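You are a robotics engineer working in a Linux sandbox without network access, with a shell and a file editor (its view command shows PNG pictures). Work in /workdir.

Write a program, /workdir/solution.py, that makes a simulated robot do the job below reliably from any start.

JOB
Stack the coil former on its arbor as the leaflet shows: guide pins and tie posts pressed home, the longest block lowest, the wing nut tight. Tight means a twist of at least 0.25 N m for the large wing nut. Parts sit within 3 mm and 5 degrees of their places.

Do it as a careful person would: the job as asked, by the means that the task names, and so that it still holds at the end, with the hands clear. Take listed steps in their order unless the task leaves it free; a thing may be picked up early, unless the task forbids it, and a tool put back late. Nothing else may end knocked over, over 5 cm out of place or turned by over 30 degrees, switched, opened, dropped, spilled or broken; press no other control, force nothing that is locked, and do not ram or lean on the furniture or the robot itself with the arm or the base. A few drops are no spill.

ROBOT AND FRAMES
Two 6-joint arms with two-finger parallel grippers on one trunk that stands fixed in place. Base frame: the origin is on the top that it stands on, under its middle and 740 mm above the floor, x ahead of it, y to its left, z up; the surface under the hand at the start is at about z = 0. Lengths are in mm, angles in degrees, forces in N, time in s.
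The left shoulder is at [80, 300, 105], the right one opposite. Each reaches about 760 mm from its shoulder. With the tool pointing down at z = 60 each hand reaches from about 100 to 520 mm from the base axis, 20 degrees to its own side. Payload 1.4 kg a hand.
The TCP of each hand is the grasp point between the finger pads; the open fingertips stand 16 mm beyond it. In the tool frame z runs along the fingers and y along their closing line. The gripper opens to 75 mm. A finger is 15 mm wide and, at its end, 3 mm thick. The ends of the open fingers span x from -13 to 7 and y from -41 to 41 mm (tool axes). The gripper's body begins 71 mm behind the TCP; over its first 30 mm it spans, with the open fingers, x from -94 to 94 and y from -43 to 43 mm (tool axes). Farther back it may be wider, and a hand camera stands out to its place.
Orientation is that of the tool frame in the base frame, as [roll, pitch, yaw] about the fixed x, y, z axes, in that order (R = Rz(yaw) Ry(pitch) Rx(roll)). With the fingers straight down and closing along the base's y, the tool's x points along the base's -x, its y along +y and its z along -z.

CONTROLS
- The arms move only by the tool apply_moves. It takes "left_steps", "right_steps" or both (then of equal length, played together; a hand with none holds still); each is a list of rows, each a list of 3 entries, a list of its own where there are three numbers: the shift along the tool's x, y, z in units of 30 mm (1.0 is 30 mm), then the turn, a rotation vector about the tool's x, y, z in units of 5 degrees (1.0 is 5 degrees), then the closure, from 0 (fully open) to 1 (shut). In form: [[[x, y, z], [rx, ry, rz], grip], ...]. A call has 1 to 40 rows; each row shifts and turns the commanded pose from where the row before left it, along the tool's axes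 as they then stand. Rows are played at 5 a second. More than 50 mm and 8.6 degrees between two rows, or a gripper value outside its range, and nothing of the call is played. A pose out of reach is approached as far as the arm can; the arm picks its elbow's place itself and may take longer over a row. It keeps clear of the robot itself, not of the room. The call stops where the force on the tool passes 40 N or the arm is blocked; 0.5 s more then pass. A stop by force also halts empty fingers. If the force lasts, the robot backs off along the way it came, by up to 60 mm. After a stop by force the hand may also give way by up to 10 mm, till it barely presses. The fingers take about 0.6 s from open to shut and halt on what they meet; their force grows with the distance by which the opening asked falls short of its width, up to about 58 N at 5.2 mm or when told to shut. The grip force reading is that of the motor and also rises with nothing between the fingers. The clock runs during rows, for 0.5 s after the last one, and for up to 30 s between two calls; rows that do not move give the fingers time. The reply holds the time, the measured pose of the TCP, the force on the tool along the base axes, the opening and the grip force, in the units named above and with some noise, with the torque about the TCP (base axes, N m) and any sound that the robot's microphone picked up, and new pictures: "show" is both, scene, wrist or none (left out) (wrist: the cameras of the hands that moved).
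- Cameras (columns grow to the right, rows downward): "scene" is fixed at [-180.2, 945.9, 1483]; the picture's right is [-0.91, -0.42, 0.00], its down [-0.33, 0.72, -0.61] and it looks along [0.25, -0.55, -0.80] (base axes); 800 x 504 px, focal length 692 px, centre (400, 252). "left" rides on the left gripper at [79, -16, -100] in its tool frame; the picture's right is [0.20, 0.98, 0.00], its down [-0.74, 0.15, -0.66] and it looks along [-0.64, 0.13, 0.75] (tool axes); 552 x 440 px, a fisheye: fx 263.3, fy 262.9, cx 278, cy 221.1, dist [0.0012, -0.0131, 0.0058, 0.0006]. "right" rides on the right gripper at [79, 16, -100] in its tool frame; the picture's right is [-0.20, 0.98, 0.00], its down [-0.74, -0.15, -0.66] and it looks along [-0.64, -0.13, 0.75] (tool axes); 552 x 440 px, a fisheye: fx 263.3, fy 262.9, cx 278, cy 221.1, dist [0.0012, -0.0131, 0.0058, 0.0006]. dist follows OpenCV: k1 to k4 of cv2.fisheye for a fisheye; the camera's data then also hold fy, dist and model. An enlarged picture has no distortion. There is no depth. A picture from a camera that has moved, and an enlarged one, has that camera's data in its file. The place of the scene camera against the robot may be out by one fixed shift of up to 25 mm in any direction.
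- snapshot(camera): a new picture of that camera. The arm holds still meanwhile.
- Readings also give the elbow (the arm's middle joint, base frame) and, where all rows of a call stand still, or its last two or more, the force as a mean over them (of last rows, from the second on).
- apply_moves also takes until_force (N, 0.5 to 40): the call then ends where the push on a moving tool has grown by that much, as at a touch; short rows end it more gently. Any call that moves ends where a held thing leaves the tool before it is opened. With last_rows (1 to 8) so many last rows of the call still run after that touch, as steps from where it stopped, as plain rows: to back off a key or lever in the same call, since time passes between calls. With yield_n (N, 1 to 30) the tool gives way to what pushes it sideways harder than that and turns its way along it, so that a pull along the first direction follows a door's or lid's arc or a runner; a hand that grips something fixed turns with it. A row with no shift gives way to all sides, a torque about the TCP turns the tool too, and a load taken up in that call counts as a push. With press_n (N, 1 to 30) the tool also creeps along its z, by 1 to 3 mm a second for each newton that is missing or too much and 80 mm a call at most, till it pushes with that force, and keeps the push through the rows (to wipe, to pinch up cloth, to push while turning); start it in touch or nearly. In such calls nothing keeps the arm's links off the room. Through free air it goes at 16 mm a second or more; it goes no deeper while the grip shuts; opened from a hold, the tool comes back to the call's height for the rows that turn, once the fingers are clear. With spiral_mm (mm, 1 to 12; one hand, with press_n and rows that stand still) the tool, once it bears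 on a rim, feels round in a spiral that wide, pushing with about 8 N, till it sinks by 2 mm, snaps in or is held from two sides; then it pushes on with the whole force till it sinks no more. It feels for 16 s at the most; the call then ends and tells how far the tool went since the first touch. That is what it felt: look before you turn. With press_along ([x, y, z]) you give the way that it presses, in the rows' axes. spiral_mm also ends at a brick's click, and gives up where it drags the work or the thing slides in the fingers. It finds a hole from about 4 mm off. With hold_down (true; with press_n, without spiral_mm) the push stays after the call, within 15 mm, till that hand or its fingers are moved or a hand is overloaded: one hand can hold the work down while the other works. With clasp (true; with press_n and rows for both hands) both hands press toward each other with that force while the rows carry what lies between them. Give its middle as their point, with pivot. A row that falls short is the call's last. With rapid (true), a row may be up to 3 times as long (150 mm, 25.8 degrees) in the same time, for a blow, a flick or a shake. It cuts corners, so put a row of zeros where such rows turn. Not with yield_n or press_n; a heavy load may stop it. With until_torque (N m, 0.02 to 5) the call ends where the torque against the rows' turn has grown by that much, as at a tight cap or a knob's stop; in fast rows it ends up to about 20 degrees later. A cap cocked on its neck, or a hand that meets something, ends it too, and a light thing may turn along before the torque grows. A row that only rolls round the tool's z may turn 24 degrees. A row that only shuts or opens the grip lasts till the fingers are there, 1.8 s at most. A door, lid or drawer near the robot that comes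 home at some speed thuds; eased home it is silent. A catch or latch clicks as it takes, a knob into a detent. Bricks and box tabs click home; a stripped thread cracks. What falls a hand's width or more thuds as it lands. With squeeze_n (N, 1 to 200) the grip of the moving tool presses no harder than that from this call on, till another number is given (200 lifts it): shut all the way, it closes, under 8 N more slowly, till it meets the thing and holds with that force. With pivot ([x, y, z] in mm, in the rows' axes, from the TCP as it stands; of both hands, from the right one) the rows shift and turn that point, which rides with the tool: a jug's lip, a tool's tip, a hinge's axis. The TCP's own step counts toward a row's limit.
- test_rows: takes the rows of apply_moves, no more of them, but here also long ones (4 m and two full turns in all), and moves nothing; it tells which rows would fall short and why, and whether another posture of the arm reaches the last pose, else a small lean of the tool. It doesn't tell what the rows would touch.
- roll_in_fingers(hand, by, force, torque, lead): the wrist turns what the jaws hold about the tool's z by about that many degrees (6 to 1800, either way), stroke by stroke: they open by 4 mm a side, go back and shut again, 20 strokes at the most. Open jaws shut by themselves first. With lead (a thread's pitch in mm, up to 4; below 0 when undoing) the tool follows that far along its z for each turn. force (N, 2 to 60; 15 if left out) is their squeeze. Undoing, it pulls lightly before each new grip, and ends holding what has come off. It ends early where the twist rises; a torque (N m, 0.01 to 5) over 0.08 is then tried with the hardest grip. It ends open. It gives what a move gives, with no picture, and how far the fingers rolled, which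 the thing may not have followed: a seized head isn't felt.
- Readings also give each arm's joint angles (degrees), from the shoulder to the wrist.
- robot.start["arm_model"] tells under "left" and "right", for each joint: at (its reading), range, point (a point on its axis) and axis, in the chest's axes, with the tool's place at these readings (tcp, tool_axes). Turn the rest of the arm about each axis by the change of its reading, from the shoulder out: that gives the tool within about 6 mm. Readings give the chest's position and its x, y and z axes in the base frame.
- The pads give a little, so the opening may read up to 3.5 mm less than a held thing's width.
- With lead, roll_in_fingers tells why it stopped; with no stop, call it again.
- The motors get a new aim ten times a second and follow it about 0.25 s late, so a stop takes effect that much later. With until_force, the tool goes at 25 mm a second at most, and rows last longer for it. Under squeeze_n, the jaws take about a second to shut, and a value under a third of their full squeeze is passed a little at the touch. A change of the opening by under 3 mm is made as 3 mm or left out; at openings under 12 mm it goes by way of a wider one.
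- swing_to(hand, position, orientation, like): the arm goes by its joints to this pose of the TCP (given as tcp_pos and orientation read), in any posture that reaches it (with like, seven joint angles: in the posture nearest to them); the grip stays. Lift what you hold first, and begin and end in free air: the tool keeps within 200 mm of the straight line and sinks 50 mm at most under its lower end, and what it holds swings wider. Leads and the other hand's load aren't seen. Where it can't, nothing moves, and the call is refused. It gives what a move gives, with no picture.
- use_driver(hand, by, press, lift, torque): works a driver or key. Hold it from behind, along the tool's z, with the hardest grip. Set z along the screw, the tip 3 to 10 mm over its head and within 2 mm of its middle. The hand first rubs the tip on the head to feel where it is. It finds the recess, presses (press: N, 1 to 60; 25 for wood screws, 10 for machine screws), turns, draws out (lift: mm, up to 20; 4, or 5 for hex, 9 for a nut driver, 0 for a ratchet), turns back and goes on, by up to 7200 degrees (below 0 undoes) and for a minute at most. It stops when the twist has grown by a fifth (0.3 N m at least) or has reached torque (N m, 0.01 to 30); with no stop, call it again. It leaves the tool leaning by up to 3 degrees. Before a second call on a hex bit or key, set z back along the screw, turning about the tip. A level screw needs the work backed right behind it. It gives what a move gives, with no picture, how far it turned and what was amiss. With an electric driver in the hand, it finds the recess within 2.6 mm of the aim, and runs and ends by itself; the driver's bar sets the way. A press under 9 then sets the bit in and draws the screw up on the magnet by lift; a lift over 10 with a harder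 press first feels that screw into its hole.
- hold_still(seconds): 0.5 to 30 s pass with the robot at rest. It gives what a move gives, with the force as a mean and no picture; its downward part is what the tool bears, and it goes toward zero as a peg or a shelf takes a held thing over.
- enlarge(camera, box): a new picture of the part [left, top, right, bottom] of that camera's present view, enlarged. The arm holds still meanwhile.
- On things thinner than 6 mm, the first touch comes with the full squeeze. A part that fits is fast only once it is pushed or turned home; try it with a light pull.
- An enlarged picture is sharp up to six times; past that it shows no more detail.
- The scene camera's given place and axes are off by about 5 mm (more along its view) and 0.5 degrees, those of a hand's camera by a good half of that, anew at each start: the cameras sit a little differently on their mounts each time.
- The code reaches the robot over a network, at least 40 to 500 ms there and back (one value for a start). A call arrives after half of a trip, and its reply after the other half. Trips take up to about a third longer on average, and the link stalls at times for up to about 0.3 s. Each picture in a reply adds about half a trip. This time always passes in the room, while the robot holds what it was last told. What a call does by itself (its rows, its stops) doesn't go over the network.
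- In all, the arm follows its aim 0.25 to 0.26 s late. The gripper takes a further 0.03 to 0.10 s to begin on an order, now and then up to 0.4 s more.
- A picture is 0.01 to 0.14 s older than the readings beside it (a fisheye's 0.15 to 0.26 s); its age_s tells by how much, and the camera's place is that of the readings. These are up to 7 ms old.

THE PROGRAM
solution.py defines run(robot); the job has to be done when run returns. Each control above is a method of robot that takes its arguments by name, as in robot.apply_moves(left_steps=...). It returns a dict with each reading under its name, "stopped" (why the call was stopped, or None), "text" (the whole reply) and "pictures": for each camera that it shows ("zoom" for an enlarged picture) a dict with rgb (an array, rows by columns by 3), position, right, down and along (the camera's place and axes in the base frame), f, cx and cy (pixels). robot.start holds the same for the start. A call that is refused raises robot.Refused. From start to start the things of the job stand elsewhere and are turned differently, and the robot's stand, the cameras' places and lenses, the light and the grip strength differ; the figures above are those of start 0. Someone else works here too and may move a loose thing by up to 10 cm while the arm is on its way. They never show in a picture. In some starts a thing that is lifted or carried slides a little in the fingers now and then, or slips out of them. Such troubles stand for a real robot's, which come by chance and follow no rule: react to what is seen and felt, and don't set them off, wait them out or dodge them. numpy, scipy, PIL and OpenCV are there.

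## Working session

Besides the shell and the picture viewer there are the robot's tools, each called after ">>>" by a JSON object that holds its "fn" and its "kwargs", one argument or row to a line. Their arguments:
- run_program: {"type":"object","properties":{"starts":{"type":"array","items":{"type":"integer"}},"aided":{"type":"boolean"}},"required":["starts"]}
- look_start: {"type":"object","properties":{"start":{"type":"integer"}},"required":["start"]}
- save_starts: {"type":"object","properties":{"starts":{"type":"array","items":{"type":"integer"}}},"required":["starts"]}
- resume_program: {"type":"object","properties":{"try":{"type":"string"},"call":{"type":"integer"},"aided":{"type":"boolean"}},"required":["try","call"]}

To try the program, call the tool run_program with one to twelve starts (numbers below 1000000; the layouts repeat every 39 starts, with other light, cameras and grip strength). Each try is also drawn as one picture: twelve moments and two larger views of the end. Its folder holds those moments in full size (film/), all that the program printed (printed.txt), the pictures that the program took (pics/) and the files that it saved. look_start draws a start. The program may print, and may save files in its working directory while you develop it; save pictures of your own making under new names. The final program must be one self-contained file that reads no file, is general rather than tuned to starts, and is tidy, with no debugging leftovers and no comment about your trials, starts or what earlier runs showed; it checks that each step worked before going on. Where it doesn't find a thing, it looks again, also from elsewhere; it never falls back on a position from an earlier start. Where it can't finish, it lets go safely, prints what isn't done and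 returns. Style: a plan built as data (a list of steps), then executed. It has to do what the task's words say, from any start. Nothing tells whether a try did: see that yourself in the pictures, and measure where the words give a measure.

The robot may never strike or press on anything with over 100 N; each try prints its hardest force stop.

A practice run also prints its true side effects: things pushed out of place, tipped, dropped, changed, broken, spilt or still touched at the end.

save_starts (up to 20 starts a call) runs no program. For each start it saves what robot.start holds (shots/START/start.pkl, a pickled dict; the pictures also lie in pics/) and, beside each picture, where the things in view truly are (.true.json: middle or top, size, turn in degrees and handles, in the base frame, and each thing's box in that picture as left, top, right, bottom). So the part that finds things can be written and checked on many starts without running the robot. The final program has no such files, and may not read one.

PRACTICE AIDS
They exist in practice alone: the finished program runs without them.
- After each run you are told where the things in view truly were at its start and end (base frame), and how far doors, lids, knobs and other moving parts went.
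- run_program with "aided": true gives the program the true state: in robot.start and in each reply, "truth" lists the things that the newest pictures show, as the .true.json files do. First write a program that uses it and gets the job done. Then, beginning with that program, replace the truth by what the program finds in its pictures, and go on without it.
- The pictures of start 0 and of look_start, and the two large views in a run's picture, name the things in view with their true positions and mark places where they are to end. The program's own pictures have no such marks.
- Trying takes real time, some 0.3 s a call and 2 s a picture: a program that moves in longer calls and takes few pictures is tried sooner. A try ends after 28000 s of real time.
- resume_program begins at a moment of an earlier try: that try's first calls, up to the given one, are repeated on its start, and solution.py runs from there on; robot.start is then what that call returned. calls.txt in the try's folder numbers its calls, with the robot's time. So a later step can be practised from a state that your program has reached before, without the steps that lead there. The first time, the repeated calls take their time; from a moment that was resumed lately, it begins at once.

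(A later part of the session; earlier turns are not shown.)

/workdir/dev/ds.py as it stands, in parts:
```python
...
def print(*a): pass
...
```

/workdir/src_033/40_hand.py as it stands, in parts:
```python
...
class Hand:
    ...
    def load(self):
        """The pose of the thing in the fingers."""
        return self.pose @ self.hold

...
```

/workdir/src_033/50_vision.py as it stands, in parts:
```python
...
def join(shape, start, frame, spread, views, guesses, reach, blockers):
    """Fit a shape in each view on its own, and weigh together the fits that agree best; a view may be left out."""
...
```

>>> {"fn": "run_program", "kwargs": {
  "starts": [579,575,584,553,556,558,562,564,569,573,576,581],
  "aided": true
}}

```text
start 579: the program ran to its end; ended at 297 s after 119 calls; force stops 0; side effects: none; picture: runs/035_start579/film.png
truly, at the start (base frame, mm): cheek plate middle [306.0, 442.0, 17.0], turned -14.0 degrees; red former block middle [451.0, -409.0, 6.0], turned 107.0 degrees; cheek plate middle [284.0, 357.0, 17.0], turned -14.0 degrees; yellow former block middle [326.0, -108.0, 6.0], turned -127.0 degrees; cheek plate middle [263.0, 272.0, 17.0], turned -14.0 degrees; green former block middle [522.0, -183.0, 6.0], turned -30.0 degrees; cheek plate middle [441.0, 408.0, 17.0], turned -14.0 degrees; blue former block middle [90.0, -137.0, 6.0], turned 69.0 degrees; cheek plate middle [420.0, 322.0, 17.0], turned -14.0 degrees; white former block middle [411.0, -259.0, 6.0], turned -151.0 degrees; cheek plate middle [399.0, 237.0, 17.0], turned -14.0 degrees; guide pin middle [434.0, -86.0, 59.0], turned -96.0 degrees; guide pin middle [483.0, -91.0, 59.0], turned -96.0 degrees; brass tie post middle [274.0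, 147.0, 7.0], turned 154.0 degrees; brass tie post middle [237.0, -281.0, 7.0], turned -161.0 degrees; large wing nut middle [457.0, 35.0, 11.0], turned -111.0 degrees
truly, at the end (base frame, mm): cheek plate middle [306.0, 442.0, 17.0], turned -14.0 degrees; red former block middle [451.0, -409.0, 6.0], turned 107.0 degrees; cheek plate middle [385.0, 65.0, 51.0], turned -91.0 degrees; yellow former block middle [326.0, -108.0, 6.0], turned -127.0 degrees; cheek plate middle [263.0, 272.0, 17.0], turned -14.0 degrees; green former block middle [522.0, -183.0, 6.0], turned -30.0 degrees; cheek plate middle [441.0, 408.0, 17.0], turned -14.0 degrees; blue former block middle [90.0, -137.0, 6.0], turned 69.0 degrees; cheek plate middle [420.0, 322.0, 17.0], turned -14.0 degrees; white former block middle [411.0, -259.0, 6.0], turned -151.0 degrees; cheek plate middle [399.0, 237.0, 17.0], turned -14.0 degrees; guide pin middle [385.0, 45.0, 92.0], turned -105.0 degrees; guide pin middle [385.0, 85.0, 92.0], turned -149.0 degrees; brass tie post middle [274.0, 147.0, 7.0], turned 154.0 degrees; brass tie post middle [237.0, -281.0, 7.0], turned -161.0 degrees; large wing nut middle [457.0, 35.0, 11.0], turned -111.0 degrees
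117 286s The coil former is stacked and its nut is tight. | setbacks 0 | wall 352 cpu 34

start 575: the program ran to its end; ended at 298 s after 142 calls; force stops 0; side effects: none; picture: runs/035_start575/film.png
truly, at the start (base frame, mm): cheek plate middle [251.0, 356.0, 17.0], turned -12.0 degrees; red former block middle [380.0, -362.0, 6.0], turned 86.0 degrees; cheek plate middle [234.0, 270.0, 17.0], turned -12.0 degrees; yellow former block middle [261.0, -315.0, 6.0], turned -42.0 degrees; cheek plate middle [216.0, 184.0, 17.0], turned -12.0 degrees; green former block middle [513.0, -375.0, 6.0], turned 32.0 degrees; cheek plate middle [389.0, 327.0, 17.0], turned -12.0 degrees; blue former block middle [167.0, -454.0, 6.0], turned -177.0 degrees; cheek plate middle [371.0, 241.0, 17.0], turned -12.0 degrees; white former block middle [454.0, -15.0, 6.0], turned -107.0 degrees; cheek plate middle [353.0, 155.0, 17.0], turned -12.0 degrees; guide pin middle [339.0, -185.0, 59.0], turned -100.0 degrees; guide pin middle [388.0, -194.0, 59.0], turned -100.0 degrees; brass tie post middle [496.0, 68.0, 7.0], turned 127.0 degrees; brass tie post middle [151.0, 76.0, 7.0], turned 7.0 degrees; large wing nut middle [268.0, 50.0, 11.0], turned 84.0 degrees
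truly, at the end (base frame, mm): cheek plate middle [251.0, 356.0, 17.0], turned -12.0 degrees; red former block middle [380.0, -362.0, 6.0], turned 86.0 degrees; cheek plate middle [234.0, 270.0, 17.0], turned -12.0 degrees; yellow former block middle [261.0, -315.0, 6.0], turned -42.0 degrees; cheek plate middle [216.0, 184.0, 17.0], turned -12.0 degrees; green former block middle [513.0, -375.0, 6.0], turned 32.0 degrees; cheek plate middle [389.0, 327.0, 17.0], turned -12.0 degrees; blue former block middle [167.0, -454.0, 6.0], turned -177.0 degrees; cheek plate middle [371.0, 241.0, 17.0], turned -12.0 degrees; white former block middle [454.0, -15.0, 6.0], turned -107.0 degrees; cheek plate middle [335.0, -35.0, 51.0], turned -90.0 degrees; guide pin middle [335.0, -55.0, 92.0], turned -46.0 degrees; guide pin middle [335.0, -15.0, 92.0], turned -139.0 degrees; brass tie post middle [496.0, 68.0, 7.0], turned 127.0 degrees; brass tie post middle [151.0, 76.0, 7.0], turned 7.0 degrees; large wing nut middle [268.0, 50.0, 11.0], turned 84.0 degrees
140 289s The coil former is stacked and its nut is tight. | setbacks 0 | wall 377 cpu 39

start 584: the program ran to its end; ended at 665 s after 303 calls; force stops 0; side effects: none; picture: runs/035_start584/film.png
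truly, at the start (base frame, mm): cheek plate middle [319.0, 545.0, 17.0], turned -5.0 degrees; red former block middle [498.0, -168.0, 6.0], turned -44.0 degrees; cheek plate middle [312.0, 458.0, 17.0], turned -5.0 degrees; yellow former block middle [432.0, -274.0, 6.0], turned -21.0 degrees; cheek plate middle [304.0, 370.0, 17.0], turned -5.0 degrees; green former block middle [356.0, -30.0, 6.0], turned 65.0 degrees; cheek plate middle [459.0, 533.0, 17.0], turned -5.0 degrees; blue former block middle [202.0, -115.0, 6.0], turned 130.0 degrees; cheek plate middle [451.0, 445.0, 17.0], turned -5.0 degrees; white former block middle [266.0, -217.0, 6.0], turned -40.0 degrees; cheek plate middle [443.0, 358.0, 17.0], turned -5.0 degrees; guide pin middle [455.0, 64.0, 59.0], turned -98.0 degrees; guide pin middle [505.0, 56.0, 59.0], turned -98.0 degrees; brass tie post middle [248.0, 268.0, 7.0], turned -39.0 degrees; brass tie post middle [319.0, 138.0, 6.0], turned -48.0 degrees; large wing nut middle [133.0, 10.0, 11.0], turned -175.0 degrees
truly, at the end (base frame, mm): cheek plate middle [319.0, 545.0, 17.0], turned -5.0 degrees; red former block middle [498.0, -168.0, 6.0], turned -44.0 degrees; cheek plate middle [385.0, 165.0, 51.0], turned -91.0 degrees; yellow former block middle [432.0, -274.0, 6.0], turned -21.0 degrees; cheek plate middle [304.0, 370.0, 17.0], turned -5.0 degrees; green former block middle [356.0, -30.0, 6.0], turned 65.0 degrees; cheek plate middle [459.0, 533.0, 17.0], turned -5.0 degrees; blue former block middle [202.0, -115.0, 6.0], turned 130.0 degrees; cheek plate middle [451.0, 445.0, 17.0], turned -5.0 degrees; white former block middle [266.0, -217.0, 6.0], turned -40.0 degrees; cheek plate middle [443.0, 358.0, 17.0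], turned -5.0 degrees; guide pin middle [384.0, 145.0, 92.0], turned -28.0 degrees; guide pin middle [385.0, 185.0, 92.0], turned -179.0 degrees; brass tie post middle [248.0, 268.0, 7.0], turned -39.0 degrees; brass tie post middle [319.0, 138.0, 6.0], turned -48.0 degrees; large wing nut middle [133.0, 10.0, 11.0], turned -175.0 degrees
301 654s The coil former is stacked and its nut is tight. | setbacks 3 | wall 703 cpu 71

start 553: the program ran to its end; ended at 277 s after 137 calls; force stops 0; side effects: none; picture: runs/035_start553/film.png
truly, at the start (base frame, mm): cheek plate middle [223.0, 259.0, 17.0], turned 10.0 degrees; red former block middle [496.0, -431.0, 6.0], turned 107.0 degrees; cheek plate middle [239.0, 173.0, 17.0], turned 10.0 degrees; yellow former block middle [176.0, -229.0, 6.0], turned 130.0 degrees; cheek plate middle [255.0, 87.0, 17.0], turned 10.0 degrees; green former block middle [151.0, -376.0, 6.0], turned -37.0 degrees; cheek plate middle [361.0, 285.0, 17.0], turned 10.0 degrees; blue former block middle [236.0, -527.0, 6.0], turned 39.0 degrees; cheek plate middle [377.0, 198.0, 17.0], turned 10.0 degrees; white former block middle [350.0, -438.0, 6.0], turned -43.0 degrees; cheek plate middle [392.0, 112.0, 17.0], turned 10.0 degrees; guide pin middle [433.0, -220.0, 59.0], turned -113.0 degrees; guide pin middle [478.0, -240.0, 59.0], turned -113.0 degrees; brass tie post middle [363.0, -306.0, 7.0], turned 180.0 degrees; brass tie post middle [231.0, -20.0, 7.0], turned 25.0 degrees; large wing nut middle [471.0, -145.0, 11.0], turned -38.0 degrees
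truly, at the end (base frame, mm): cheek plate middle [223.0, 259.0, 17.0], turned 10.0 degrees; red former block middle [496.0, -431.0, 6.0], turned 107.0 degrees; cheek plate middle [239.0, 173.0, 17.0], turned 10.0 degrees; yellow former block middle [176.0, -229.0, 6.0], turned 130.0 degrees; cheek plate middle [385.0, -85.0, 51.0], turned -90.0 degrees; green former block middle [151.0, -376.0, 6.0], turned -37.0 degrees; cheek plate middle [361.0, 285.0, 17.0], turned 10.0 degrees; blue former block middle [236.0, -527.0, 6.0], turned 39.0 degrees; cheek plate middle [377.0, 198.0, 17.0], turned 10.0 degrees; white former block middle [350.0, -438.0, 6.0], turned -43.0 degrees; cheek plate middle [392.0, 112.0, 17.0], turned 10.0 degrees; guide pin middle [385.0, -105.0, 92.0], turned -60.0 degrees; guide pin middle [385.0, -65.0, 92.0], turned -122.0 degrees; brass tie post middle [363.0, -306.0, 7.0], turned 180.0 degrees; brass tie post middle [231.0, -20.0, 7.0], turned 25.0 degrees; large wing nut middle [471.0, -145.0, 11.0], turned -38.0 degrees
135 269s The coil former is stacked and its nut is tight. | setbacks 0 | wall 350 cpu 35

start 556: the program ran to its end; ended at 439 s after 180 calls; force stops 0; side effects: none; picture: runs/035_start556/film.png
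truly, at the start (base frame, mm): cheek plate middle [340.0, 479.0, 17.0], turned -24.0 degrees; red former block middle [586.0, -325.0, 6.0], turned 129.0 degrees; cheek plate middle [304.0, 399.0, 17.0], turned -24.0 degrees; yellow former block middle [289.0, 139.0, 6.0], turned -132.0 degrees; cheek plate middle [268.0, 319.0, 17.0], turned -24.0 degrees; green former block middle [449.0, -123.0, 6.0], turned 28.0 degrees; cheek plate middle [468.0, 422.0, 17.0], turned -24.0 degrees; blue former block middle [265.0, -300.0, 6.0], turned 85.0 degrees; cheek plate middle [432.0, 342.0, 17.0], turned -24.0 degrees; white former block middle [256.0, -194.0, 6.0], turned 42.0 degrees; cheek plate middle [396.0, 262.0, 17.0], turned -24.0 degrees; guide pin middle [305.0, -112.0, 59.0], turned -90.0 degrees; guide pin middle [355.0, -111.0, 59.0], turned -90.0 degrees; brass tie post middle [321.0, -8.0, 7.0], turned -122.0 degrees; brass tie post middle [212.0, -330.0, 7.0], turned 84.0 degrees; large wing nut middle [482.0, 12.0, 11.0], turned 13.0 degrees
truly, at the end (base frame, mm): cheek plate middle [340.0, 479.0, 17.0], turned -24.0 degrees; red former block middle [586.0, -325.0, 6.0], turned 129.0 degrees; cheek plate middle [385.0, 65.0, 51.0], turned -91.0 degrees; yellow former block middle [289.0, 139.0, 6.0], turned -132.0 degrees; cheek plate middle [268.0, 319.0, 17.0], turned -24.0 degrees; green former block middle [449.0, -123.0, 6.0], turned 28.0 degrees; cheek plate middle [468.0, 422.0, 17.0], turned -24.0 degrees; blue former block middle [265.0, -300.0, 6.0], turned 85.0 degrees; cheek plate middle [432.0, 342.0, 17.0], turned -24.0 degrees; white former block middle [256.0, -194.0, 6.0], turned 42.0 degrees; cheek plate middle [396.0, 262.0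, 17.0], turned -24.0 degrees; guide pin middle [385.0, 45.0, 92.0], turned -1.0 degrees; guide pin middle [385.0, 85.0, 92.0], turned -90.0 degrees; brass tie post middle [321.0, -8.0, 7.0], turned -122.0 degrees; brass tie post middle [212.0, -330.0, 7.0], turned 84.0 degrees; large wing nut middle [482.0, 12.0, 11.0], turned 13.0 degrees
178 428s The coil former is stacked and its nut is tight. | setbacks 2 | wall 532 cpu 47

start 558: the program ran to its end; ended at 347 s after 146 calls; force stops 0; side effects: none; picture: runs/035_start558/film.png
truly, at the start (base frame, mm): cheek plate middle [261.0, 375.0, 17.0], turned 12.0 degrees; red former block middle [420.0, -423.0, 6.0], turned 166.0 degrees; cheek plate middle [279.0, 289.0, 17.0], turned 12.0 degrees; yellow former block middle [472.0, -293.0, 6.0], turned 81.0 degrees; cheek plate middle [297.0, 203.0, 17.0], turned 12.0 degrees; green former block middle [455.0, -127.0, 6.0], turned 128.0 degrees; cheek plate middle [398.0, 404.0, 17.0], turned 12.0 degrees; blue former block middle [210.0, -171.0, 6.0], turned 130.0 degrees; cheek plate middle [416.0, 318.0, 17.0], turned 12.0 degrees; white former block middle [317.0, -232.0, 6.0], turned 153.0 degrees; cheek plate middle [434.0, 232.0, 17.0], turned 12.0 degrees; guide pin middle [318.0, -155.0, 59.0], turned -67.0 degrees; guide pin middle [364.0, -135.0, 59.0], turned -67.0 degrees; brass tie post middle [329.0, 65.0, 6.0], turned -138.0 degrees; brass tie post middle [219.0, -8.0, 7.0], turned -92.0 degrees; large wing nut middle [468.0, 92.0, 11.0], turned -37.0 degrees
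truly, at the end (base frame, mm): cheek plate middle [261.0, 375.0, 17.0], turned 12.0 degrees; red former block middle [420.0, -423.0, 6.0], turned 166.0 degrees; cheek plate middle [279.0, 289.0, 17.0], turned 12.0 degrees; yellow former block middle [472.0, -293.0, 6.0], turned 81.0 degrees; cheek plate middle [385.0, 15.0, 51.0], turned -90.0 degrees; green former block middle [455.0, -127.0, 6.0], turned 128.0 degrees; cheek plate middle [398.0, 404.0, 17.0], turned 12.0 degrees; blue former block middle [210.0, -171.0, 6.0], turned 130.0 degrees; cheek plate middle [416.0, 318.0, 17.0], turned 12.0 degrees; white former block middle [317.0, -232.0, 6.0], turned 153.0 degrees; cheek plate middle [434.0, 232.0, 17.0], turned 12.0 degrees; guide pin middle [385.0, -5.0, 92.0], turned 15.0 degrees; guide pin middle [385.0, 35.0, 92.0], turned -134.0 degrees; brass tie post middle [329.0, 65.0, 6.0], turned -138.0 degrees; brass tie post middle [219.0, -8.0, 7.0], turned -92.0 degrees; large wing nut middle [468.0, 92.0, 11.0], turned -37.0 degrees
144 337s The coil former is stacked and its nut is tight. | setbacks 0 | wall 421 cpu 39

start 562: the program ran to its end; ended at 346 s after 149 calls; force stops 0; side effects: none; picture: runs/035_start562/film.png
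truly, at the start (base frame, mm): cheek plate middle [345.0, 313.0, 17.0], turned -4.0 degrees; red former block middle [529.0, -426.0, 6.0], turned 85.0 degrees; cheek plate middle [339.0, 226.0, 17.0], turned -4.0 degrees; yellow former block middle [324.0, -331.0, 6.0], turned 141.0 degrees; cheek plate middle [333.0, 138.0, 17.0], turned -4.0 degrees; green former block middle [367.0, -480.0, 6.0], turned -113.0 degrees; cheek plate middle [484.0, 304.0, 17.0], turned -4.0 degrees; blue former block middle [213.0, -201.0, 6.0], turned 58.0 degrees; cheek plate middle [478.0, 217.0, 17.0], turned -4.0 degrees; white former block middle [325.0, -219.0, 6.0], turned -29.0 degrees; cheek plate middle [473.0, 129.0, 17.0], turned -4.0 degrees; guide pin middle [407.0, -207.0, 59.0], turned -89.0 degrees; guide pin middle [457.0, -206.0, 59.0], turned -89.0 degrees; brass tie post middle [438.0, -45.0, 7.0], turned -78.0 degrees; brass tie post middle [570.0, -236.0, 7.0], turned 180.0 degrees; large wing nut middle [213.0, 136.0, 11.0], turned 42.0 degrees
truly, at the end (base frame, mm): cheek plate middle [345.0, 313.0, 17.0], turned -4.0 degrees; red former block middle [529.0, -426.0, 6.0], turned 85.0 degrees; cheek plate middle [385.0, -35.0, 51.0], turned -90.0 degrees; yellow former block middle [324.0, -331.0, 6.0], turned 141.0 degrees; cheek plate middle [333.0, 138.0, 17.0], turned -4.0 degrees; green former block middle [367.0, -480.0, 6.0], turned -113.0 degrees; cheek plate middle [484.0, 304.0, 17.0], turned -4.0 degrees; blue former block middle [213.0, -201.0, 6.0], turned 58.0 degrees; cheek plate middle [478.0, 217.0, 17.0], turned -4.0 degrees; white former block middle [325.0, -219.0, 6.0], turned -29.0 degrees; cheek plate middle [473.0, 129.0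, 17.0], turned -4.0 degrees; guide pin middle [385.0, -55.0, 92.0], turned -105.0 degrees; guide pin middle [385.0, -15.0, 92.0], turned 180.0 degrees; brass tie post middle [438.0, -45.0, 7.0], turned -78.0 degrees; brass tie post middle [570.0, -236.0, 7.0], turned 180.0 degrees; large wing nut middle [213.0, 136.0, 11.0], turned 42.0 degrees
147 335s The coil former is stacked and its nut is tight. | setbacks 0 | wall 399 cpu 37

start 564: the program ran to its end; ended at 337 s after 156 calls; force stops 0; side effects: none; picture: runs/035_start564/film.png
truly, at the start (base frame, mm): cheek plate middle [244.0, 339.0, 17.0], turned 20.0 degrees; red former block middle [572.0, -262.0, 6.0], turned 149.0 degrees; cheek plate middle [273.0, 256.0, 17.0], turned 20.0 degrees; yellow former block middle [208.0, 40.0, 6.0], turned 73.0 degrees; cheek plate middle [303.0, 173.0, 17.0], turned 20.0 degrees; green former block middle [486.0, -105.0, 6.0], turned 168.0 degrees; cheek plate middle [376.0, 385.0, 17.0], turned 20.0 degrees; blue former block middle [205.0, -357.0, 6.0], turned -176.0 degrees; cheek plate middle [405.0, 303.0, 17.0], turned 20.0 degrees; white former block middle [453.0, -334.0, 6.0], turned -8.0 degrees; cheek plate middle [435.0, 220.0, 17.0], turned 20.0 degrees; guide pin middle [347.0, -175.0, 59.0], turned -86.0 degrees; guide pin middle [397.0, -171.0, 59.0], turned -86.0 degrees; brass tie post middle [189.0, -259.0, 7.0], turned 9.0 degrees; brass tie post middle [452.0, 23.0, 7.0], turned 106.0 degrees; large wing nut middle [157.0, -122.0, 11.0], turned -55.0 degrees
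truly, at the end (base frame, mm): cheek plate middle [244.0, 339.0, 17.0], turned 19.0 degrees; red former block middle [572.0, -262.0, 6.0], turned 149.0 degrees; cheek plate middle [385.0, -36.0, 51.0], turned -91.0 degrees; yellow former block middle [208.0, 40.0, 6.0], turned 73.0 degrees; cheek plate middle [303.0, 173.0, 17.0], turned 19.0 degrees; green former block middle [486.0, -105.0, 6.0], turned 168.0 degrees; cheek plate middle [376.0, 386.0, 17.0], turned 19.0 degrees; blue former block middle [205.0, -357.0, 6.0], turned -176.0 degrees; cheek plate middle [405.0, 303.0, 17.0], turned 19.0 degrees; white former block middle [453.0, -334.0, 6.0], turned -8.0 degrees; cheek plate middle [435.0, 220.0, 17.0], turned 19.0 degrees; guide pin middle [385.0, -55.0, 92.0], turned -61.0 degrees; guide pin middle [385.0, -15.0, 92.0], turned -150.0 degrees; brass tie post middle [189.0, -259.0, 7.0], turned 9.0 degrees; brass tie post middle [452.0, 23.0, 7.0], turned 106.0 degrees; large wing nut middle [157.0, -122.0, 11.0], turned -55.0 degrees
154 329s The coil former is stacked and its nut is tight. | setbacks 0 | wall 430 cpu 58

start 569: the program ran to its end; ended at 341 s after 150 calls; force stops 0; side effects: none; picture: runs/035_start569/film.png
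truly, at the start (base frame, mm): cheek plate middle [272.0, 350.0, 17.0], turned 3.0 degrees; red former block middle [110.0, -99.0, 6.0], turned -5.0 degrees; cheek plate middle [276.0, 262.0, 17.0], turned 3.0 degrees; yellow former block middle [190.0, -230.0, 6.0], turned 117.0 degrees; cheek plate middle [280.0, 175.0, 17.0], turned 3.0 degrees; green former block middle [483.0, -326.0, 6.0], turned -99.0 degrees; cheek plate middle [411.0, 357.0, 17.0], turned 3.0 degrees; blue former block middle [398.0, -266.0, 6.0], turned 56.0 degrees; cheek plate middle [416.0, 269.0, 17.0], turned 3.0 degrees; white former block middle [423.0, 63.0, 6.0], turned -86.0 degrees; cheek plate middle [420.0, 182.0, 17.0], turned 3.0 degrees; guide pin middle [308.0, -161.0, 59.0], turned -103.0 degrees; guide pin middle [357.0, -172.0, 59.0], turned -103.0 degrees; brass tie post middle [152.0, 91.0, 7.0], turned 37.0 degrees; brass tie post middle [211.0, -327.0, 7.0], turned -1.0 degrees; large wing nut middle [410.0, -23.0, 11.0], turned 29.0 degrees
truly, at the end (base frame, mm): cheek plate middle [272.0, 350.0, 17.0], turned 3.0 degrees; red former block middle [110.0, -99.0, 6.0], turned -5.0 degrees; cheek plate middle [276.0, 262.0, 17.0], turned 3.0 degrees; yellow former block middle [190.0, -230.0, 6.0], turned 117.0 degrees; cheek plate middle [335.0, 15.0, 51.0], turned -91.0 degrees; green former block middle [483.0, -326.0, 6.0], turned -99.0 degrees; cheek plate middle [411.0, 357.0, 17.0], turned 3.0 degrees; blue former block middle [398.0, -266.0, 6.0], turned 56.0 degrees; cheek plate middle [416.0, 269.0, 17.0], turned 3.0 degrees; white former block middle [423.0, 63.0, 6.0], turned -86.0 degrees; cheek plate middle [420.0, 182.0, 17.0], turned 3.0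 degrees; guide pin middle [335.0, -5.0, 92.0], turned -45.0 degrees; guide pin middle [335.0, 35.0, 92.0], turned -122.0 degrees; brass tie post middle [152.0, 91.0, 7.0], turned 37.0 degrees; brass tie post middle [211.0, -327.0, 7.0], turned -1.0 degrees; large wing nut middle [410.0, -23.0, 11.0], turned 29.0 degrees
148 331s The coil former is stacked and its nut is tight. | setbacks 0 | wall 433 cpu 46

start 573: the program ran to its end; ended at 269 s after 135 calls; force stops 0; side effects: none; picture: runs/035_start573/film.png
truly, at the start (base frame, mm): cheek plate middle [310.0, 370.0, 17.0], turned -18.0 degrees; red former block middle [638.0, -283.0, 6.0], turned -113.0 degrees; cheek plate middle [284.0, 286.0, 17.0], turned -18.0 degrees; yellow former block middle [270.0, -258.0, 6.0], turned -171.0 degrees; cheek plate middle [258.0, 203.0, 17.0], turned -18.0 degrees; green former block middle [514.0, 24.0, 6.0], turned 125.0 degrees; cheek plate middle [444.0, 328.0, 17.0], turned -18.0 degrees; blue former block middle [223.0, -453.0, 6.0], turned 128.0 degrees; cheek plate middle [417.0, 244.0, 17.0], turned -18.0 degrees; white former block middle [140.0, -94.0, 6.0], turned 116.0 degrees; cheek plate middle [391.0, 161.0, 17.0], turned -18.0 degrees; guide pin middle [463.0, -117.0, 59.0], turned -100.0 degrees; guide pin middle [512.0, -126.0, 59.0], turned -100.0 degrees; brass tie post middle [169.0, 57.0, 7.0], turned -174.0 degrees; brass tie post middle [339.0, -357.0, 7.0], turned -63.0 degrees; large wing nut middle [210.0, -31.0, 11.0], turned -177.0 degrees
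truly, at the end (base frame, mm): cheek plate middle [385.0, -35.0, 51.0], turned -91.0 degrees; red former block middle [638.0, -283.0, 6.0], turned -113.0 degrees; cheek plate middle [284.0, 286.0, 17.0], turned -18.0 degrees; yellow former block middle [270.0, -258.0, 6.0], turned -171.0 degrees; cheek plate middle [258.0, 203.0, 17.0], turned -18.0 degrees; green former block middle [514.0, 24.0, 6.0], turned 125.0 degrees; cheek plate middle [444.0, 328.0, 17.0], turned -18.0 degrees; blue former block middle [223.0, -453.0, 6.0], turned 128.0 degrees; cheek plate middle [417.0, 244.0, 17.0], turned -18.0 degrees; white former block middle [140.0, -94.0, 6.0], turned 116.0 degrees; cheek plate middle [391.0, 161.0, 17.0], turned -18.0 degrees; guide pin middle [385.0, -55.0, 92.0], turned -61.0 degrees; guide pin middle [385.0, -15.0, 92.0], turned -109.0 degrees; brass tie post middle [169.0, 57.0, 7.0], turned -174.0 degrees; brass tie post middle [339.0, -357.0, 7.0], turned -63.0 degrees; large wing nut middle [210.0, -31.0, 11.0], turned -177.0 degrees
133 261s The coil former is stacked and its nut is tight. | setbacks 1 | wall 346 cpu 35

start 576: the program ran to its end; ended at 835 s after 360 calls; force stops 0; side effects: cf cheek2 is still touched; picture: runs/035_start576/film.png
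truly, at the start (base frame, mm): cheek plate middle [210.0, 351.0, 17.0], turned 3.0 degrees; red former block middle [487.0, -420.0, 6.0], turned -109.0 degrees; cheek plate middle [215.0, 263.0, 17.0], turned 3.0 degrees; yellow former block middle [430.0, 2.0, 6.0], turned -22.0 degrees; cheek plate middle [220.0, 176.0, 17.0], turned 3.0 degrees; green former block middle [260.0, -282.0, 6.0], turned 179.0 degrees; cheek plate middle [350.0, 359.0, 17.0], turned 3.0 degrees; blue former block middle [194.0, -213.0, 6.0], turned 160.0 degrees; cheek plate middle [355.0, 271.0, 17.0], turned 3.0 degrees; white former block middle [360.0, -367.0, 6.0], turned -81.0 degrees; cheek plate middle [360.0, 184.0, 17.0], turned 3.0 degrees; guide pin middle [408.0, -185.0, 59.0], turned -53.0 degrees; guide pin middle [448.0, -155.0, 59.0], turned -53.0 degrees; brass tie post middle [346.0, 86.0, 7.0], turned 144.0 degrees; brass tie post middle [467.0, 101.0, 7.0], turned -123.0 degrees; large wing nut middle [198.0, 57.0, 11.0], turned 145.0 degrees
truly, at the end (base frame, mm): cheek plate middle [210.0, 351.0, 17.0], turned 3.0 degrees; red former block middle [487.0, -420.0, 6.0], turned -109.0 degrees; cheek plate middle [215.0, 263.0, 17.0], turned 3.0 degrees; yellow former block middle [430.0, 2.0, 6.0], turned -22.0 degrees; cheek plate middle [335.0, -35.0, 151.0], turned -90.0 degrees; green former block middle [260.0, -282.0, 6.0], turned 179.0 degrees; cheek plate middle [350.0, 359.0, 17.0], turned 3.0 degrees; blue former block middle [194.0, -213.0, 6.0], turned 160.0 degrees; cheek plate middle [355.0, 271.0, 17.0], turned 3.0 degrees; white former block middle [360.0, -367.0, 6.0], turned -81.0 degrees; cheek plate middle [360.0, 184.0, 17.0], turned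 3.0 degrees; guide pin middle [335.0, -56.0, 92.0], turned -59.0 degrees; guide pin middle [335.0, -17.0, 92.0], turned -133.0 degrees; brass tie post middle [346.0, 86.0, 7.0], turned 144.0 degrees; brass tie post middle [467.0, 101.0, 7.0], turned -123.0 degrees; large wing nut middle [198.0, 57.0, 11.0], turned 145.0 degrees
360 835s TIME UP | setbacks 5 | wall 1150 cpu 65

start 581: the program ran to its end; ended at 346 s after 166 calls; force stops 0; side effects: none; picture: runs/035_start581/film.png
truly, at the start (base frame, mm): cheek plate middle [347.0, 299.0, 17.0], turned -1.0 degrees; red former block middle [303.0, -487.0, 6.0], turned 176.0 degrees; cheek plate middle [346.0, 211.0, 17.0], turned -1.0 degrees; yellow former block middle [131.0, -164.0, 6.0], turned -53.0 degrees; cheek plate middle [344.0, 124.0, 17.0], turned -1.0 degrees; green former block middle [220.0, -309.0, 6.0], turned -8.0 degrees; cheek plate middle [487.0, 297.0, 17.0], turned -1.0 degrees; blue former block middle [649.0, -316.0, 6.0], turned -23.0 degrees; cheek plate middle [486.0, 209.0, 17.0], turned -1.0 degrees; white former block middle [536.0, -386.0, 6.0], turned 175.0 degrees; cheek plate middle [484.0, 121.0, 17.0], turned -1.0 degrees; guide pin middle [323.0, -230.0, 59.0], turned -129.0 degrees; guide pin middle [361.0, -261.0, 59.0], turned -129.0 degrees; brass tie post middle [142.0, 31.0, 7.0], turned -157.0 degrees; brass tie post middle [430.0, -301.0, 7.0], turned 14.0 degrees; large wing nut middle [225.0, 26.0, 11.0], turned 162.0 degrees
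truly, at the end (base frame, mm): cheek plate middle [385.0, -35.0, 51.0], turned -91.0 degrees; red former block middle [303.0, -487.0, 6.0], turned 176.0 degrees; cheek plate middle [346.0, 211.0, 17.0], turned -1.0 degrees; yellow former block middle [131.0, -164.0, 6.0], turned -53.0 degrees; cheek plate middle [344.0, 124.0, 17.0], turned -1.0 degrees; green former block middle [220.0, -309.0, 6.0], turned -8.0 degrees; cheek plate middle [487.0, 297.0, 17.0], turned -1.0 degrees; blue former block middle [649.0, -316.0, 6.0], turned -23.0 degrees; cheek plate middle [486.0, 209.0, 17.0], turned -1.0 degrees; white former block middle [536.0, -386.0, 6.0], turned 175.0 degrees; cheek plate middle [484.0, 121.0, 17.0], turned -1.0 degrees; guide pin middle [385.0, -55.0, 92.0], turned -91.0 degrees; guide pin middle [385.0, -15.0, 92.0], turned -140.0 degrees; brass tie post middle [142.0, 31.0, 7.0], turned -157.0 degrees; brass tie post middle [430.0, -301.0, 7.0], turned 14.0 degrees; large wing nut middle [225.0, 26.0, 11.0], turned 162.0 degrees
164 337s The coil former is stacked and its nut is tight. | setbacks 0 | wall 409 cpu 41
```

```bash
cd /workdir; rm -f tmp/EXPERIMENT; for d in runs/035_*; do echo "== $d dips@pins=$(grep -c 'dip 98.0 11' $d/notes.txt)"; grep -h "LEAN\|TRUTH\|Setback" $d/notes.txt | cut -c1-120; done
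```

```text
== runs/035_start553 dips@pins=1
87 175s LEANED -20 180 [-2.  -0.6  0. ]
112 218s LEANED 20 0 [ 0.2 -0.8  0. ]
115 230s LEANFAIL ValueError('operands could not be broadcast together with shapes (8424,) (3,) ')
== runs/035_start556 dips@pins=1
94 236s LEANED -20 140 [-1.3  0.   0.1]
98 250s Setback: the guide pin lies otherwise than it did.
117 294s Setback: the left arm was stopped: stopped in row 4 (left hand): the arm was blocked; the commanded pose is now
153 368s LEANED 20 320 [ 1.2 -0.7  0. ]
156 380s LEANFAIL ValueError('operands could not be broadcast together with shapes (8424,) (3,) ')
== runs/035_start558 dips@pins=1
92 220s LEANED -20 140 [0.  0.9 0.3]
117 272s LEANED 20 320 [ 1.9 -0.2 -0. ]
120 285s LEANFAIL ValueError('operands could not be broadcast together with shapes (8424,) (3,) ')
== runs/035_start562 dips@pins=1
91 207s LEANED -20 180 [-0.7 -0.4  0. ]
117 268s LEANED 20 0 [ 1.7 -0.7  0.2]
120 280s LEANFAIL ValueError('operands could not be broadcast together with shapes (8424,) (3,) ')
== runs/035_start564 dips@pins=1
103 227s LEANED -20 140 [-0.4  0.6  0.1]
128 275s LEANED 20 320 [ 0.1 -1.5 -0.2]
131 287s LEANFAIL ValueError('operands could not be broadcast together with shapes (8424,) (3,) ')
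== runs/035_start569 dips@pins=1
83 195s LEANED -20 320 [-0.1 -1.2 -0.1]
123 276s LEANED 20 140 [-1.2  0.3  0.1]
127 290s LEANFAIL ValueError('operands could not be broadcast together with shapes (8424,) (3,) ')
== runs/035_start573 dips@pins=1
56 118s Setback: the guide pin lies otherwise than it did.
84 165s LEANED -20 40 [ 1.4  0.5 -0. ]
109 214s LEANED 20 220 [-0.2 -0.9 -0.3]
112 224s LEANFAIL ValueError('operands could not be broadcast together with shapes (8424,) (3,) ')
== runs/035_start575 dips@pins=1
112 241s LEANFAIL ValueError('operands could not be broadcast together with shapes (8424,) (3,) ')
== runs/035_start576 dips@pins=57
80 182s LEANED -20 40 [ 1.1  0.6 -0.1]
107 241s LEANED 20 220 [-1.3 -0.9 -0.2]
110 254s LEANFAIL ValueError('operands could not be broadcast together with shapes (8424,) (3,) ')
153 356s Setback: the plate does not go on.
198 462s Setback: the plate does not go on.
239 558s Setback: the plate does not go on.
285 665s Setback: the plate does not go on.
325 760s Setback: the plate does not go on.
== runs/035_start579 dips@pins=1
94 238s LEANFAIL ValueError('operands could not be broadcast together with shapes (8424,) (3,) ')
== runs/035_start581 dips@pins=1
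113 236s LEANED -20 220 [-1.6 -0.6 -0. ]
137 281s LEANED 20 40 [0.6 1.2 0. ]
140 294s LEANFAIL ValueError('operands could not be broadcast together with shapes (8424,) (3,) ')
== runs/035_start584 dips@pins=1
203 466s Setback: the guide pin does not go into its hole.
224 512s Setback: the guide pin lies otherwise than it did.
253 565s Setback: the guide pin does not snap in.
272 602s LEANFAIL ValueError('operands could not be broadcast together with shapes (8424,) (3,) ')
```

```bash
cd /workdir; awk '$1>=60 && $1<=200' runs/035_start576/notes.txt | cut -c1-150; python3 - <<'E'
import pickle,glob
for d in sorted(glob.glob('runs/035_*')):
    L=pickle.load(open(d+'/log.pkl','rb'));last=None;out=[]
    for i,(n,k,r) in enumerate(L):
        if not isinstance(r,dict): continue
        T=[(tuple(map(int,t['centre'])),t.get('tilt',0)) for t in r.get('truth') or [] if t['name']=='guide pin' and 88<t['centre'][2]<95]
        if T and T!=last: out.append(f'{i}:{T}');last=T
    print(d[-3:],' '.join(out).replace(' ','')[:420])
E
```

```text
63 153s   load 0.99 [ 0.9 -0.3  0.  -0.3  0.3  0.5] w 5.0
63 153s placing 12 low -10.0
67 160s   load 0.99 [ 2.1  0.5 -3.4 -0.1 -1.4 -0.2] w 5.0 at [ 1.6 -1.4 26.8  0.5 -1.4  0.2] F 0.72
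68 164s   dip 0 5 [ 1.2  0.1 -1.3 -0.1 -0.3  0.2] F 2.8
70 164s   load 0.94 [-0.5  0.1 -0.3 -0.1 -0.1  0. ] w 5.0 at [ 1.6  0.7 -0.1  0.  -0.4  0.2] F 2.8
70 164s   rub 3
74 173s   load 0.94 [ 0.  -0.  -0.   0.1  0.2 -0. ] w 5.0 at [-0.1 -0.1 -3.1 -0.2  0.   0.5] F 0.4
75 176s HEARD snap
80 182s LEANED -20 40 [ 1.1  0.6 -0.1]
81 186s MARK 1
81 186s choose guide pin right 7 lean 60 [-12.  -7.  94.] at [ 442. -160.   57.]
84 193s   again 0.76 [ 1.2  1.4 -0.9 -1.1  1.4 -0. ]
89 202s   load 0.92 [-0.3 -0.1 -0.3 -0.1 -2.3  0.3] w 5.0
89 202s placing 7 low -10.0
93 216s   load 0.92 [-1.   0.2 -3.5 -0.3  1.2 -0.2] w 5.0 at [-1.7 -3.1 23.9 -1.1  1.1  0.2] F 0.01
94 220s   dip 0 5 [ 2.2 -0.2  0.  -0.  -0.8  0.5] F 5.8
96 220s   load 0.82 [-0.6  0.3 -0.4 -0.3  0.1  0.4] w 5.0 at [ 0.7  1.3  0.1  0.3 -0.4  0.5] F 5.8
96 220s   rub 3
100 230s   load 0.94 [ 1.  -0.2  0.6  0.3 -0.1 -0.3] w 5.0 at [-0.2  0.  -3.4 -0.2  0.4 -0.1] F 1.2
102 234s HEARD snap
107 241s LEANED 20 220 [-1.3 -0.9 -0.2]
110 254s LEANFAIL ValueError('operands could not be broadcast together with shapes (8424,) (3,) ')
110 254s MARK 2
110 254s choose plate left 14 lean 35 [-5.  0. 16.] at [216. 177.  17.]
112 259s   again 0.9 [-3.5 -1.4 -0.1 -0.1  0.3 -0.8]
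117 268s   load 0.9 [-0.3  0.1 -0.2 -0.3  0.  -0. ] w 54.9
117 268s placing 8 low 24
121 278s   load 0.89 [-1.2  0.2 -1.2  0.1  0.7 -0.7] w 54.9 at [ -0.5  -0.8 147.6  -0.5   0.6   0.8] F -2.02
122 283s   dip 120.0 11 [  0.4  -0.2 110.3   0.6  -0.1   0. ] F 0.7
123 285s   dip 98.0 11 [ 0.4  0.6 99.2  0.9 -1.6 -0. ] F 3.2
124 287s   dip 98.0 -2.5 [  0.4   0.1 106.2   0.4  -0.5  -0.2] F 0.2
126 287s   load 0.84 [ 0.7  0.2  1.1 -0.1  0.1  0.2] w 54.9 at [ -0.2   0.8 105.4   0.6  -0.4  -0.3] F 0.2
127 290s   dip 98.0 11 [ 0.3  0.9 98.   1.2 -1.   0.4] F 3.3
128 293s   dip 98.0 11 [ 0.6  0.5 98.   0.9 -1.   0.1] F 3.7
129 295s   dip 98.0 -2.5 [ -0.1   0.1 102.6   0.6  -0.3  -0. ] F 0.3
131 295s   load 0.88 [ 0.6 -0.2  0.  -0.1  0.5  0.2] w 54.9 at [  0.4  -0.3 102.2   0.7   0.2  -0.1] F 0.3
132 299s   dip 98.0 11 [ 1.   0.3 97.7  0.9 -1.1 -0. ] F 3.1
132 299s   rub 3
136 312s   dip 98.0 11 [ 1.3 -0.  97.8  1.1 -1.4  0.1] F 4.3
137 315s   dip 98.0 -2.5 [  0.4  -0.4 106.4   0.6  -0.7  -0.2] F 0.3
139 315s   load 0.88 [-0.2  0.   0.2  0.1  0.6  0.1] w 54.9 at [  0.4  -0.4 106.5   0.6  -0.1  -0.4] F 0.3
140 319s   dip 98.0 11 [ 0.9 -0.6 97.6  0.9 -1.2 -0.2] F 4.2
141 323s   dip 98.0 11 [ 1.2 -0.5 97.8  1.1 -1.4  0. ] F 2.7
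142 326s   dip 98.0 -2.5 [ -0.5  -0.2 104.9   0.4  -0.5  -0.2] F 0.6
144 326s   load 0.86 [ 0.2 -0.1 -0.3  0.   0.2  0. ] w 54.9 at [ -0.2  -0.3 105.    0.3  -0.4  -0.3] F 0.6
145 330s   dip 98.0 11 [ 1.3 -0.2 97.7  1.1 -1.4 -0.1] F 4.5
145 330s   rub 3
149 348s   dip 98.0 11 [ 1.2 -0.2 98.2  0.7 -1.4  0.4] F 3.4
150 352s   dip 98.0 -2.5 [  0.4  -0.6 104.4   0.6  -0.5  -0. ] F 1.5
152 352s   load 0.88 [-0.3  0.2 -0.3 -0.1 -0.1  0. ] w 54.9 at [ -0.3  -0.4 103.4   0.7  -0.7   0. ] F 1.5
153 356s   dip 98.0 11 [ 0.8 -0.4 96.5  1.  -0.8 -0.2] F 3.2
153 356s Setback: the plate does not go on.
156 360s   load 0.84 [ 0.3 -0.3  0.3  0.1 -0.3  0.2] w 54.9
156 360s placing 9 low 21
161 370s   load 0.87 [-0.3  0.3 -0.3 -0.1  0.4 -0.1] w 54.9 at [ -0.3  -1.4 139.5  -1.    1.    0.2] F -1.47
162 374s   dip 120.0 11 [  0.6  -1.7 119.4   0.8  -1.    0. ] F 2.2
163 376s   dip 120.0 -2.5 [  0.2  -1.6 125.    0.1  -0.3  -0. ] F 0.7
165 376s   load 0.83 [-0.   0.1  0.2  0.1 -0.2  0. ] w 54.9 at [  0.6  -1.6 125.    0.   -0.6  -0.1] F 0.7
166 381s   dip 120.0 11 [ -0.1  -1.7 117.6   0.8  -0.9   0.1] F 0.2
167 383s   dip 120.0 11 [  0.5  -1.2 110.6   0.2  -0.2  -0.2] F 0.1
168 386s   dip 98.0 11 [-7.7 -2.9 98.2  0.9 -1.  -0.2] F 3.2
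169 389s   dip 98.0 -2.5 [  0.4  -0.8 102.8   0.2  -0.2   0.2] F 1.5
171 389s   load 0.83 [ 0.7 -0.1 -0.3  0.1  0.3 -0.2] w 54.9 at [  0.5  -0.2 102.9  -0.    0.1   0.4] F 1.5
172 392s   dip 98.0 11 [ 3.8  0.  98.3  1.3 -1.3 -0.1] F 2.7
173 395s   dip 98.0 11 [ 0.4  2.1 98.3  1.3 -1.   0.7] F 2.8
174 397s   dip 98.0 -2.5 [  0.6  -0.2 101.8   0.2  -0.2  -0.2] F 0.7
176 397s   load 0.85 [-0.3  0.   0.3 -0.1  0.3  0.1] w 54.9 at [  0.3  -0.4 101.6   0.3   0.1  -0.2] F 0.7
177 401s   dip 98.0 11 [ 2.2 -1.5 99.8  1.1 -1.5 -0.2] F 3.5
177 401s   rub 3
181 415s   dip 98.0 11 [  7.1   0.5 100.4   1.2  -1.4   0. ] F 2.7
182 418s   dip 98.0 -2.5 [  0.6  -0.5 105.9   0.7  -0.7  -0.1] F 0.7
184 418s   load 0.87 [-0.4 -0.   0.4 -0.   0.6  0.1] w 54.9 at [  0.2  -0.3 105.8   0.7  -0.1  -0.2] F 0.7
185 422s   dip 98.0 11 [-10.3   0.7  96.8   1.5  -0.5   0.3] F 2.7
186 426s   dip 98.0 11 [ 2.8 -1.4 99.5  0.7 -1.   0.6] F 4.4
187 429s   dip 98.0 -2.5 [  0.1   0.  104.    0.5  -0.3  -0. ] F 1.2
189 429s   load 0.85 [-0.2 -0.2  0.3  0.1  0.4 -0. ] w 54.9 at [  0.2   0.2 104.2   0.4   0.1  -0. ] F 1.2
190 434s   dip 98.0 11 [10.1 -1.9 99.6  0.6 -1.6 -0.3] F 3.7
190 434s   rub 3
194 454s   dip 98.0 11 [-8.5 -0.6 99.3  0.5 -1.2  0.6] F 3.9
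195 457s   dip 98.0 -2.5 [  0.3   0.1 102.3   0.2  -0.2   0.1] F 0.5
197 457s   load 0.86 [ 0.2  0.2 -0.3 -0.1 -0.4  0.1] w 54.9 at [  0.4  -0.3 102.2   0.3  -0.6   0.1] F 0.5
198 462s   dip 98.0 11 [ 11.3   0.  100.3   1.4  -1.7  -0.6] F 3.6
198 462s Setback: the plate does not go on.
553 82:[((385,-105,92),0)]87:[((385,-106,92),0)]103:[((385,-105,92),0)]106:[((385,-105,92),0),((385,-65,94),0)]107:[((385,-105,92),0),((385,-65,92),1)]109:[((385,-105,92),0),((385,-65,92),0)]
556 89:[((385,45,92),0)]94:[((385,45,92),1)]105:[((385,45,92),0)]118:[((384,45,92),0)]120:[((385,45,92),0)]147:[((385,45,92),0),((385,85,93),0)]148:[((385,45,92),0),((385,86,92),0)]152:[((385,45,92),0),((385,86,92),1)]168:[((385,45,92),0),((385,85,92),1)]169:[((385,45,92),0),((385,85,92),0)]
558 86:[((385,-5,94),1)]87:[((385,-5,92),1)]90:[((385,-5,92),0)]112:[((385,-5,92),0),((385,35,92),0)]116:[((385,-5,92),0),((385,35,92),1)]117:[((385,-5,92),0),((386,36,92),1)]137:[((385,-5,92),0),((385,35,92),1)]
562 86:[((385,-55,92),0)]112:[((385,-55,92),0),((385,-15,92),0)]115:[((385,-55,92),0),((386,-15,92),1)]117:[((385,-55,92),0),((386,-14,92),1)]136:[((385,-55,92),0),((385,-15,92),0)]
564 98:[((385,-55,92),0)]103:[((384,-55,92),0)]119:[((385,-55,92),0)]123:[((385,-55,92),0),((385,-15,92),1)]127:[((385,-55,92),0),((386,-15,92),1)]143:[((385,-55,92),0),((385,-15,92),1)]147:[((385,-55,92),0),((385,-15,92),0)]
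569 78:[((335,-4,92),1)]83:[((336,-4,92),1)]99:[((335,-4,92),1)]106:[((335,-5,92),1)]118:[((335,-5,92),0),((335,34,92),1)]119:[((335,-5,92),0),((335,35,92),1)]122:[((335,-5,92),0),((335,34,92),1)]140:[((335,-5,92),0),((335,34,92),0)]141:[((335,-5,92),0),((335,35,92),0)]
573 79:[((384,-55,92),1)]80:[((384,-55,92),0)]83:[((384,-55,92),1)]84:[((384,-54,92),1)]94:[((384,-55,92),1)]104:[((384,-55,92),1),((385,-15,92),0)]109:[((384,-55,92),1),((385,-15,92),1)]125:[((385,-55,92),0),((385,-15,92),0)]
575 86:[((335,-55,92),0)]108:[((335,-55,92),0),((335,-16,92),1)]109:[((335,-55,92),0),((335,-15,92),0)]
576 75:[((335,-55,92),0)]79:[((335,-54,92),1)]80:[((334,-54,92),1)]91:[((335,-54,92),1)]101:[((335,-55,92),1)]102:[((335,-55,92),1),((335,-16,92),1)]103:[((335,-55,92),1),((336,-16,92),1)]104:[((335,-55,92),1),((336,-15,92),1)]107:[((335,-55,92),1),((336,-16,92),1)]123:[((335,-55,92),1),((337,-16,92),2)]126:[((335,-55,92),1),((336,-16,92),2)]127:[((335,-55,92),1),((337,-17,92),3)]133:[((335,-55,92),0),((337,-17,92),3)]14
579 72:[((385,46,92),1)]90:[((385,46,92),1),((385,86,93),1)]91:[((385,46,92),1),((385,86,92),1)]106:[((385,45,92),0),((385,85,92),0)]
581 108:[((385,-55,92),0)]112:[((385,-56,92),1)]132:[((385,-56,92),1),((385,-15,92),0)]136:[((385,-56,92),1),((385,-15,92),1)]137:[((385,-56,92),1),((384,-15,92),1)]152:[((385,-55,92),0),((385,-15,92),0)]
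584 218:[((385,145,92),1)]242:[((385,145,92),0)]268:[((385,145,92),0),((385,184,92),0)]294:[((384,145,92),0),((385,184,92),0)]296:[((384,145,92),0),((385,185,92),0)]
```

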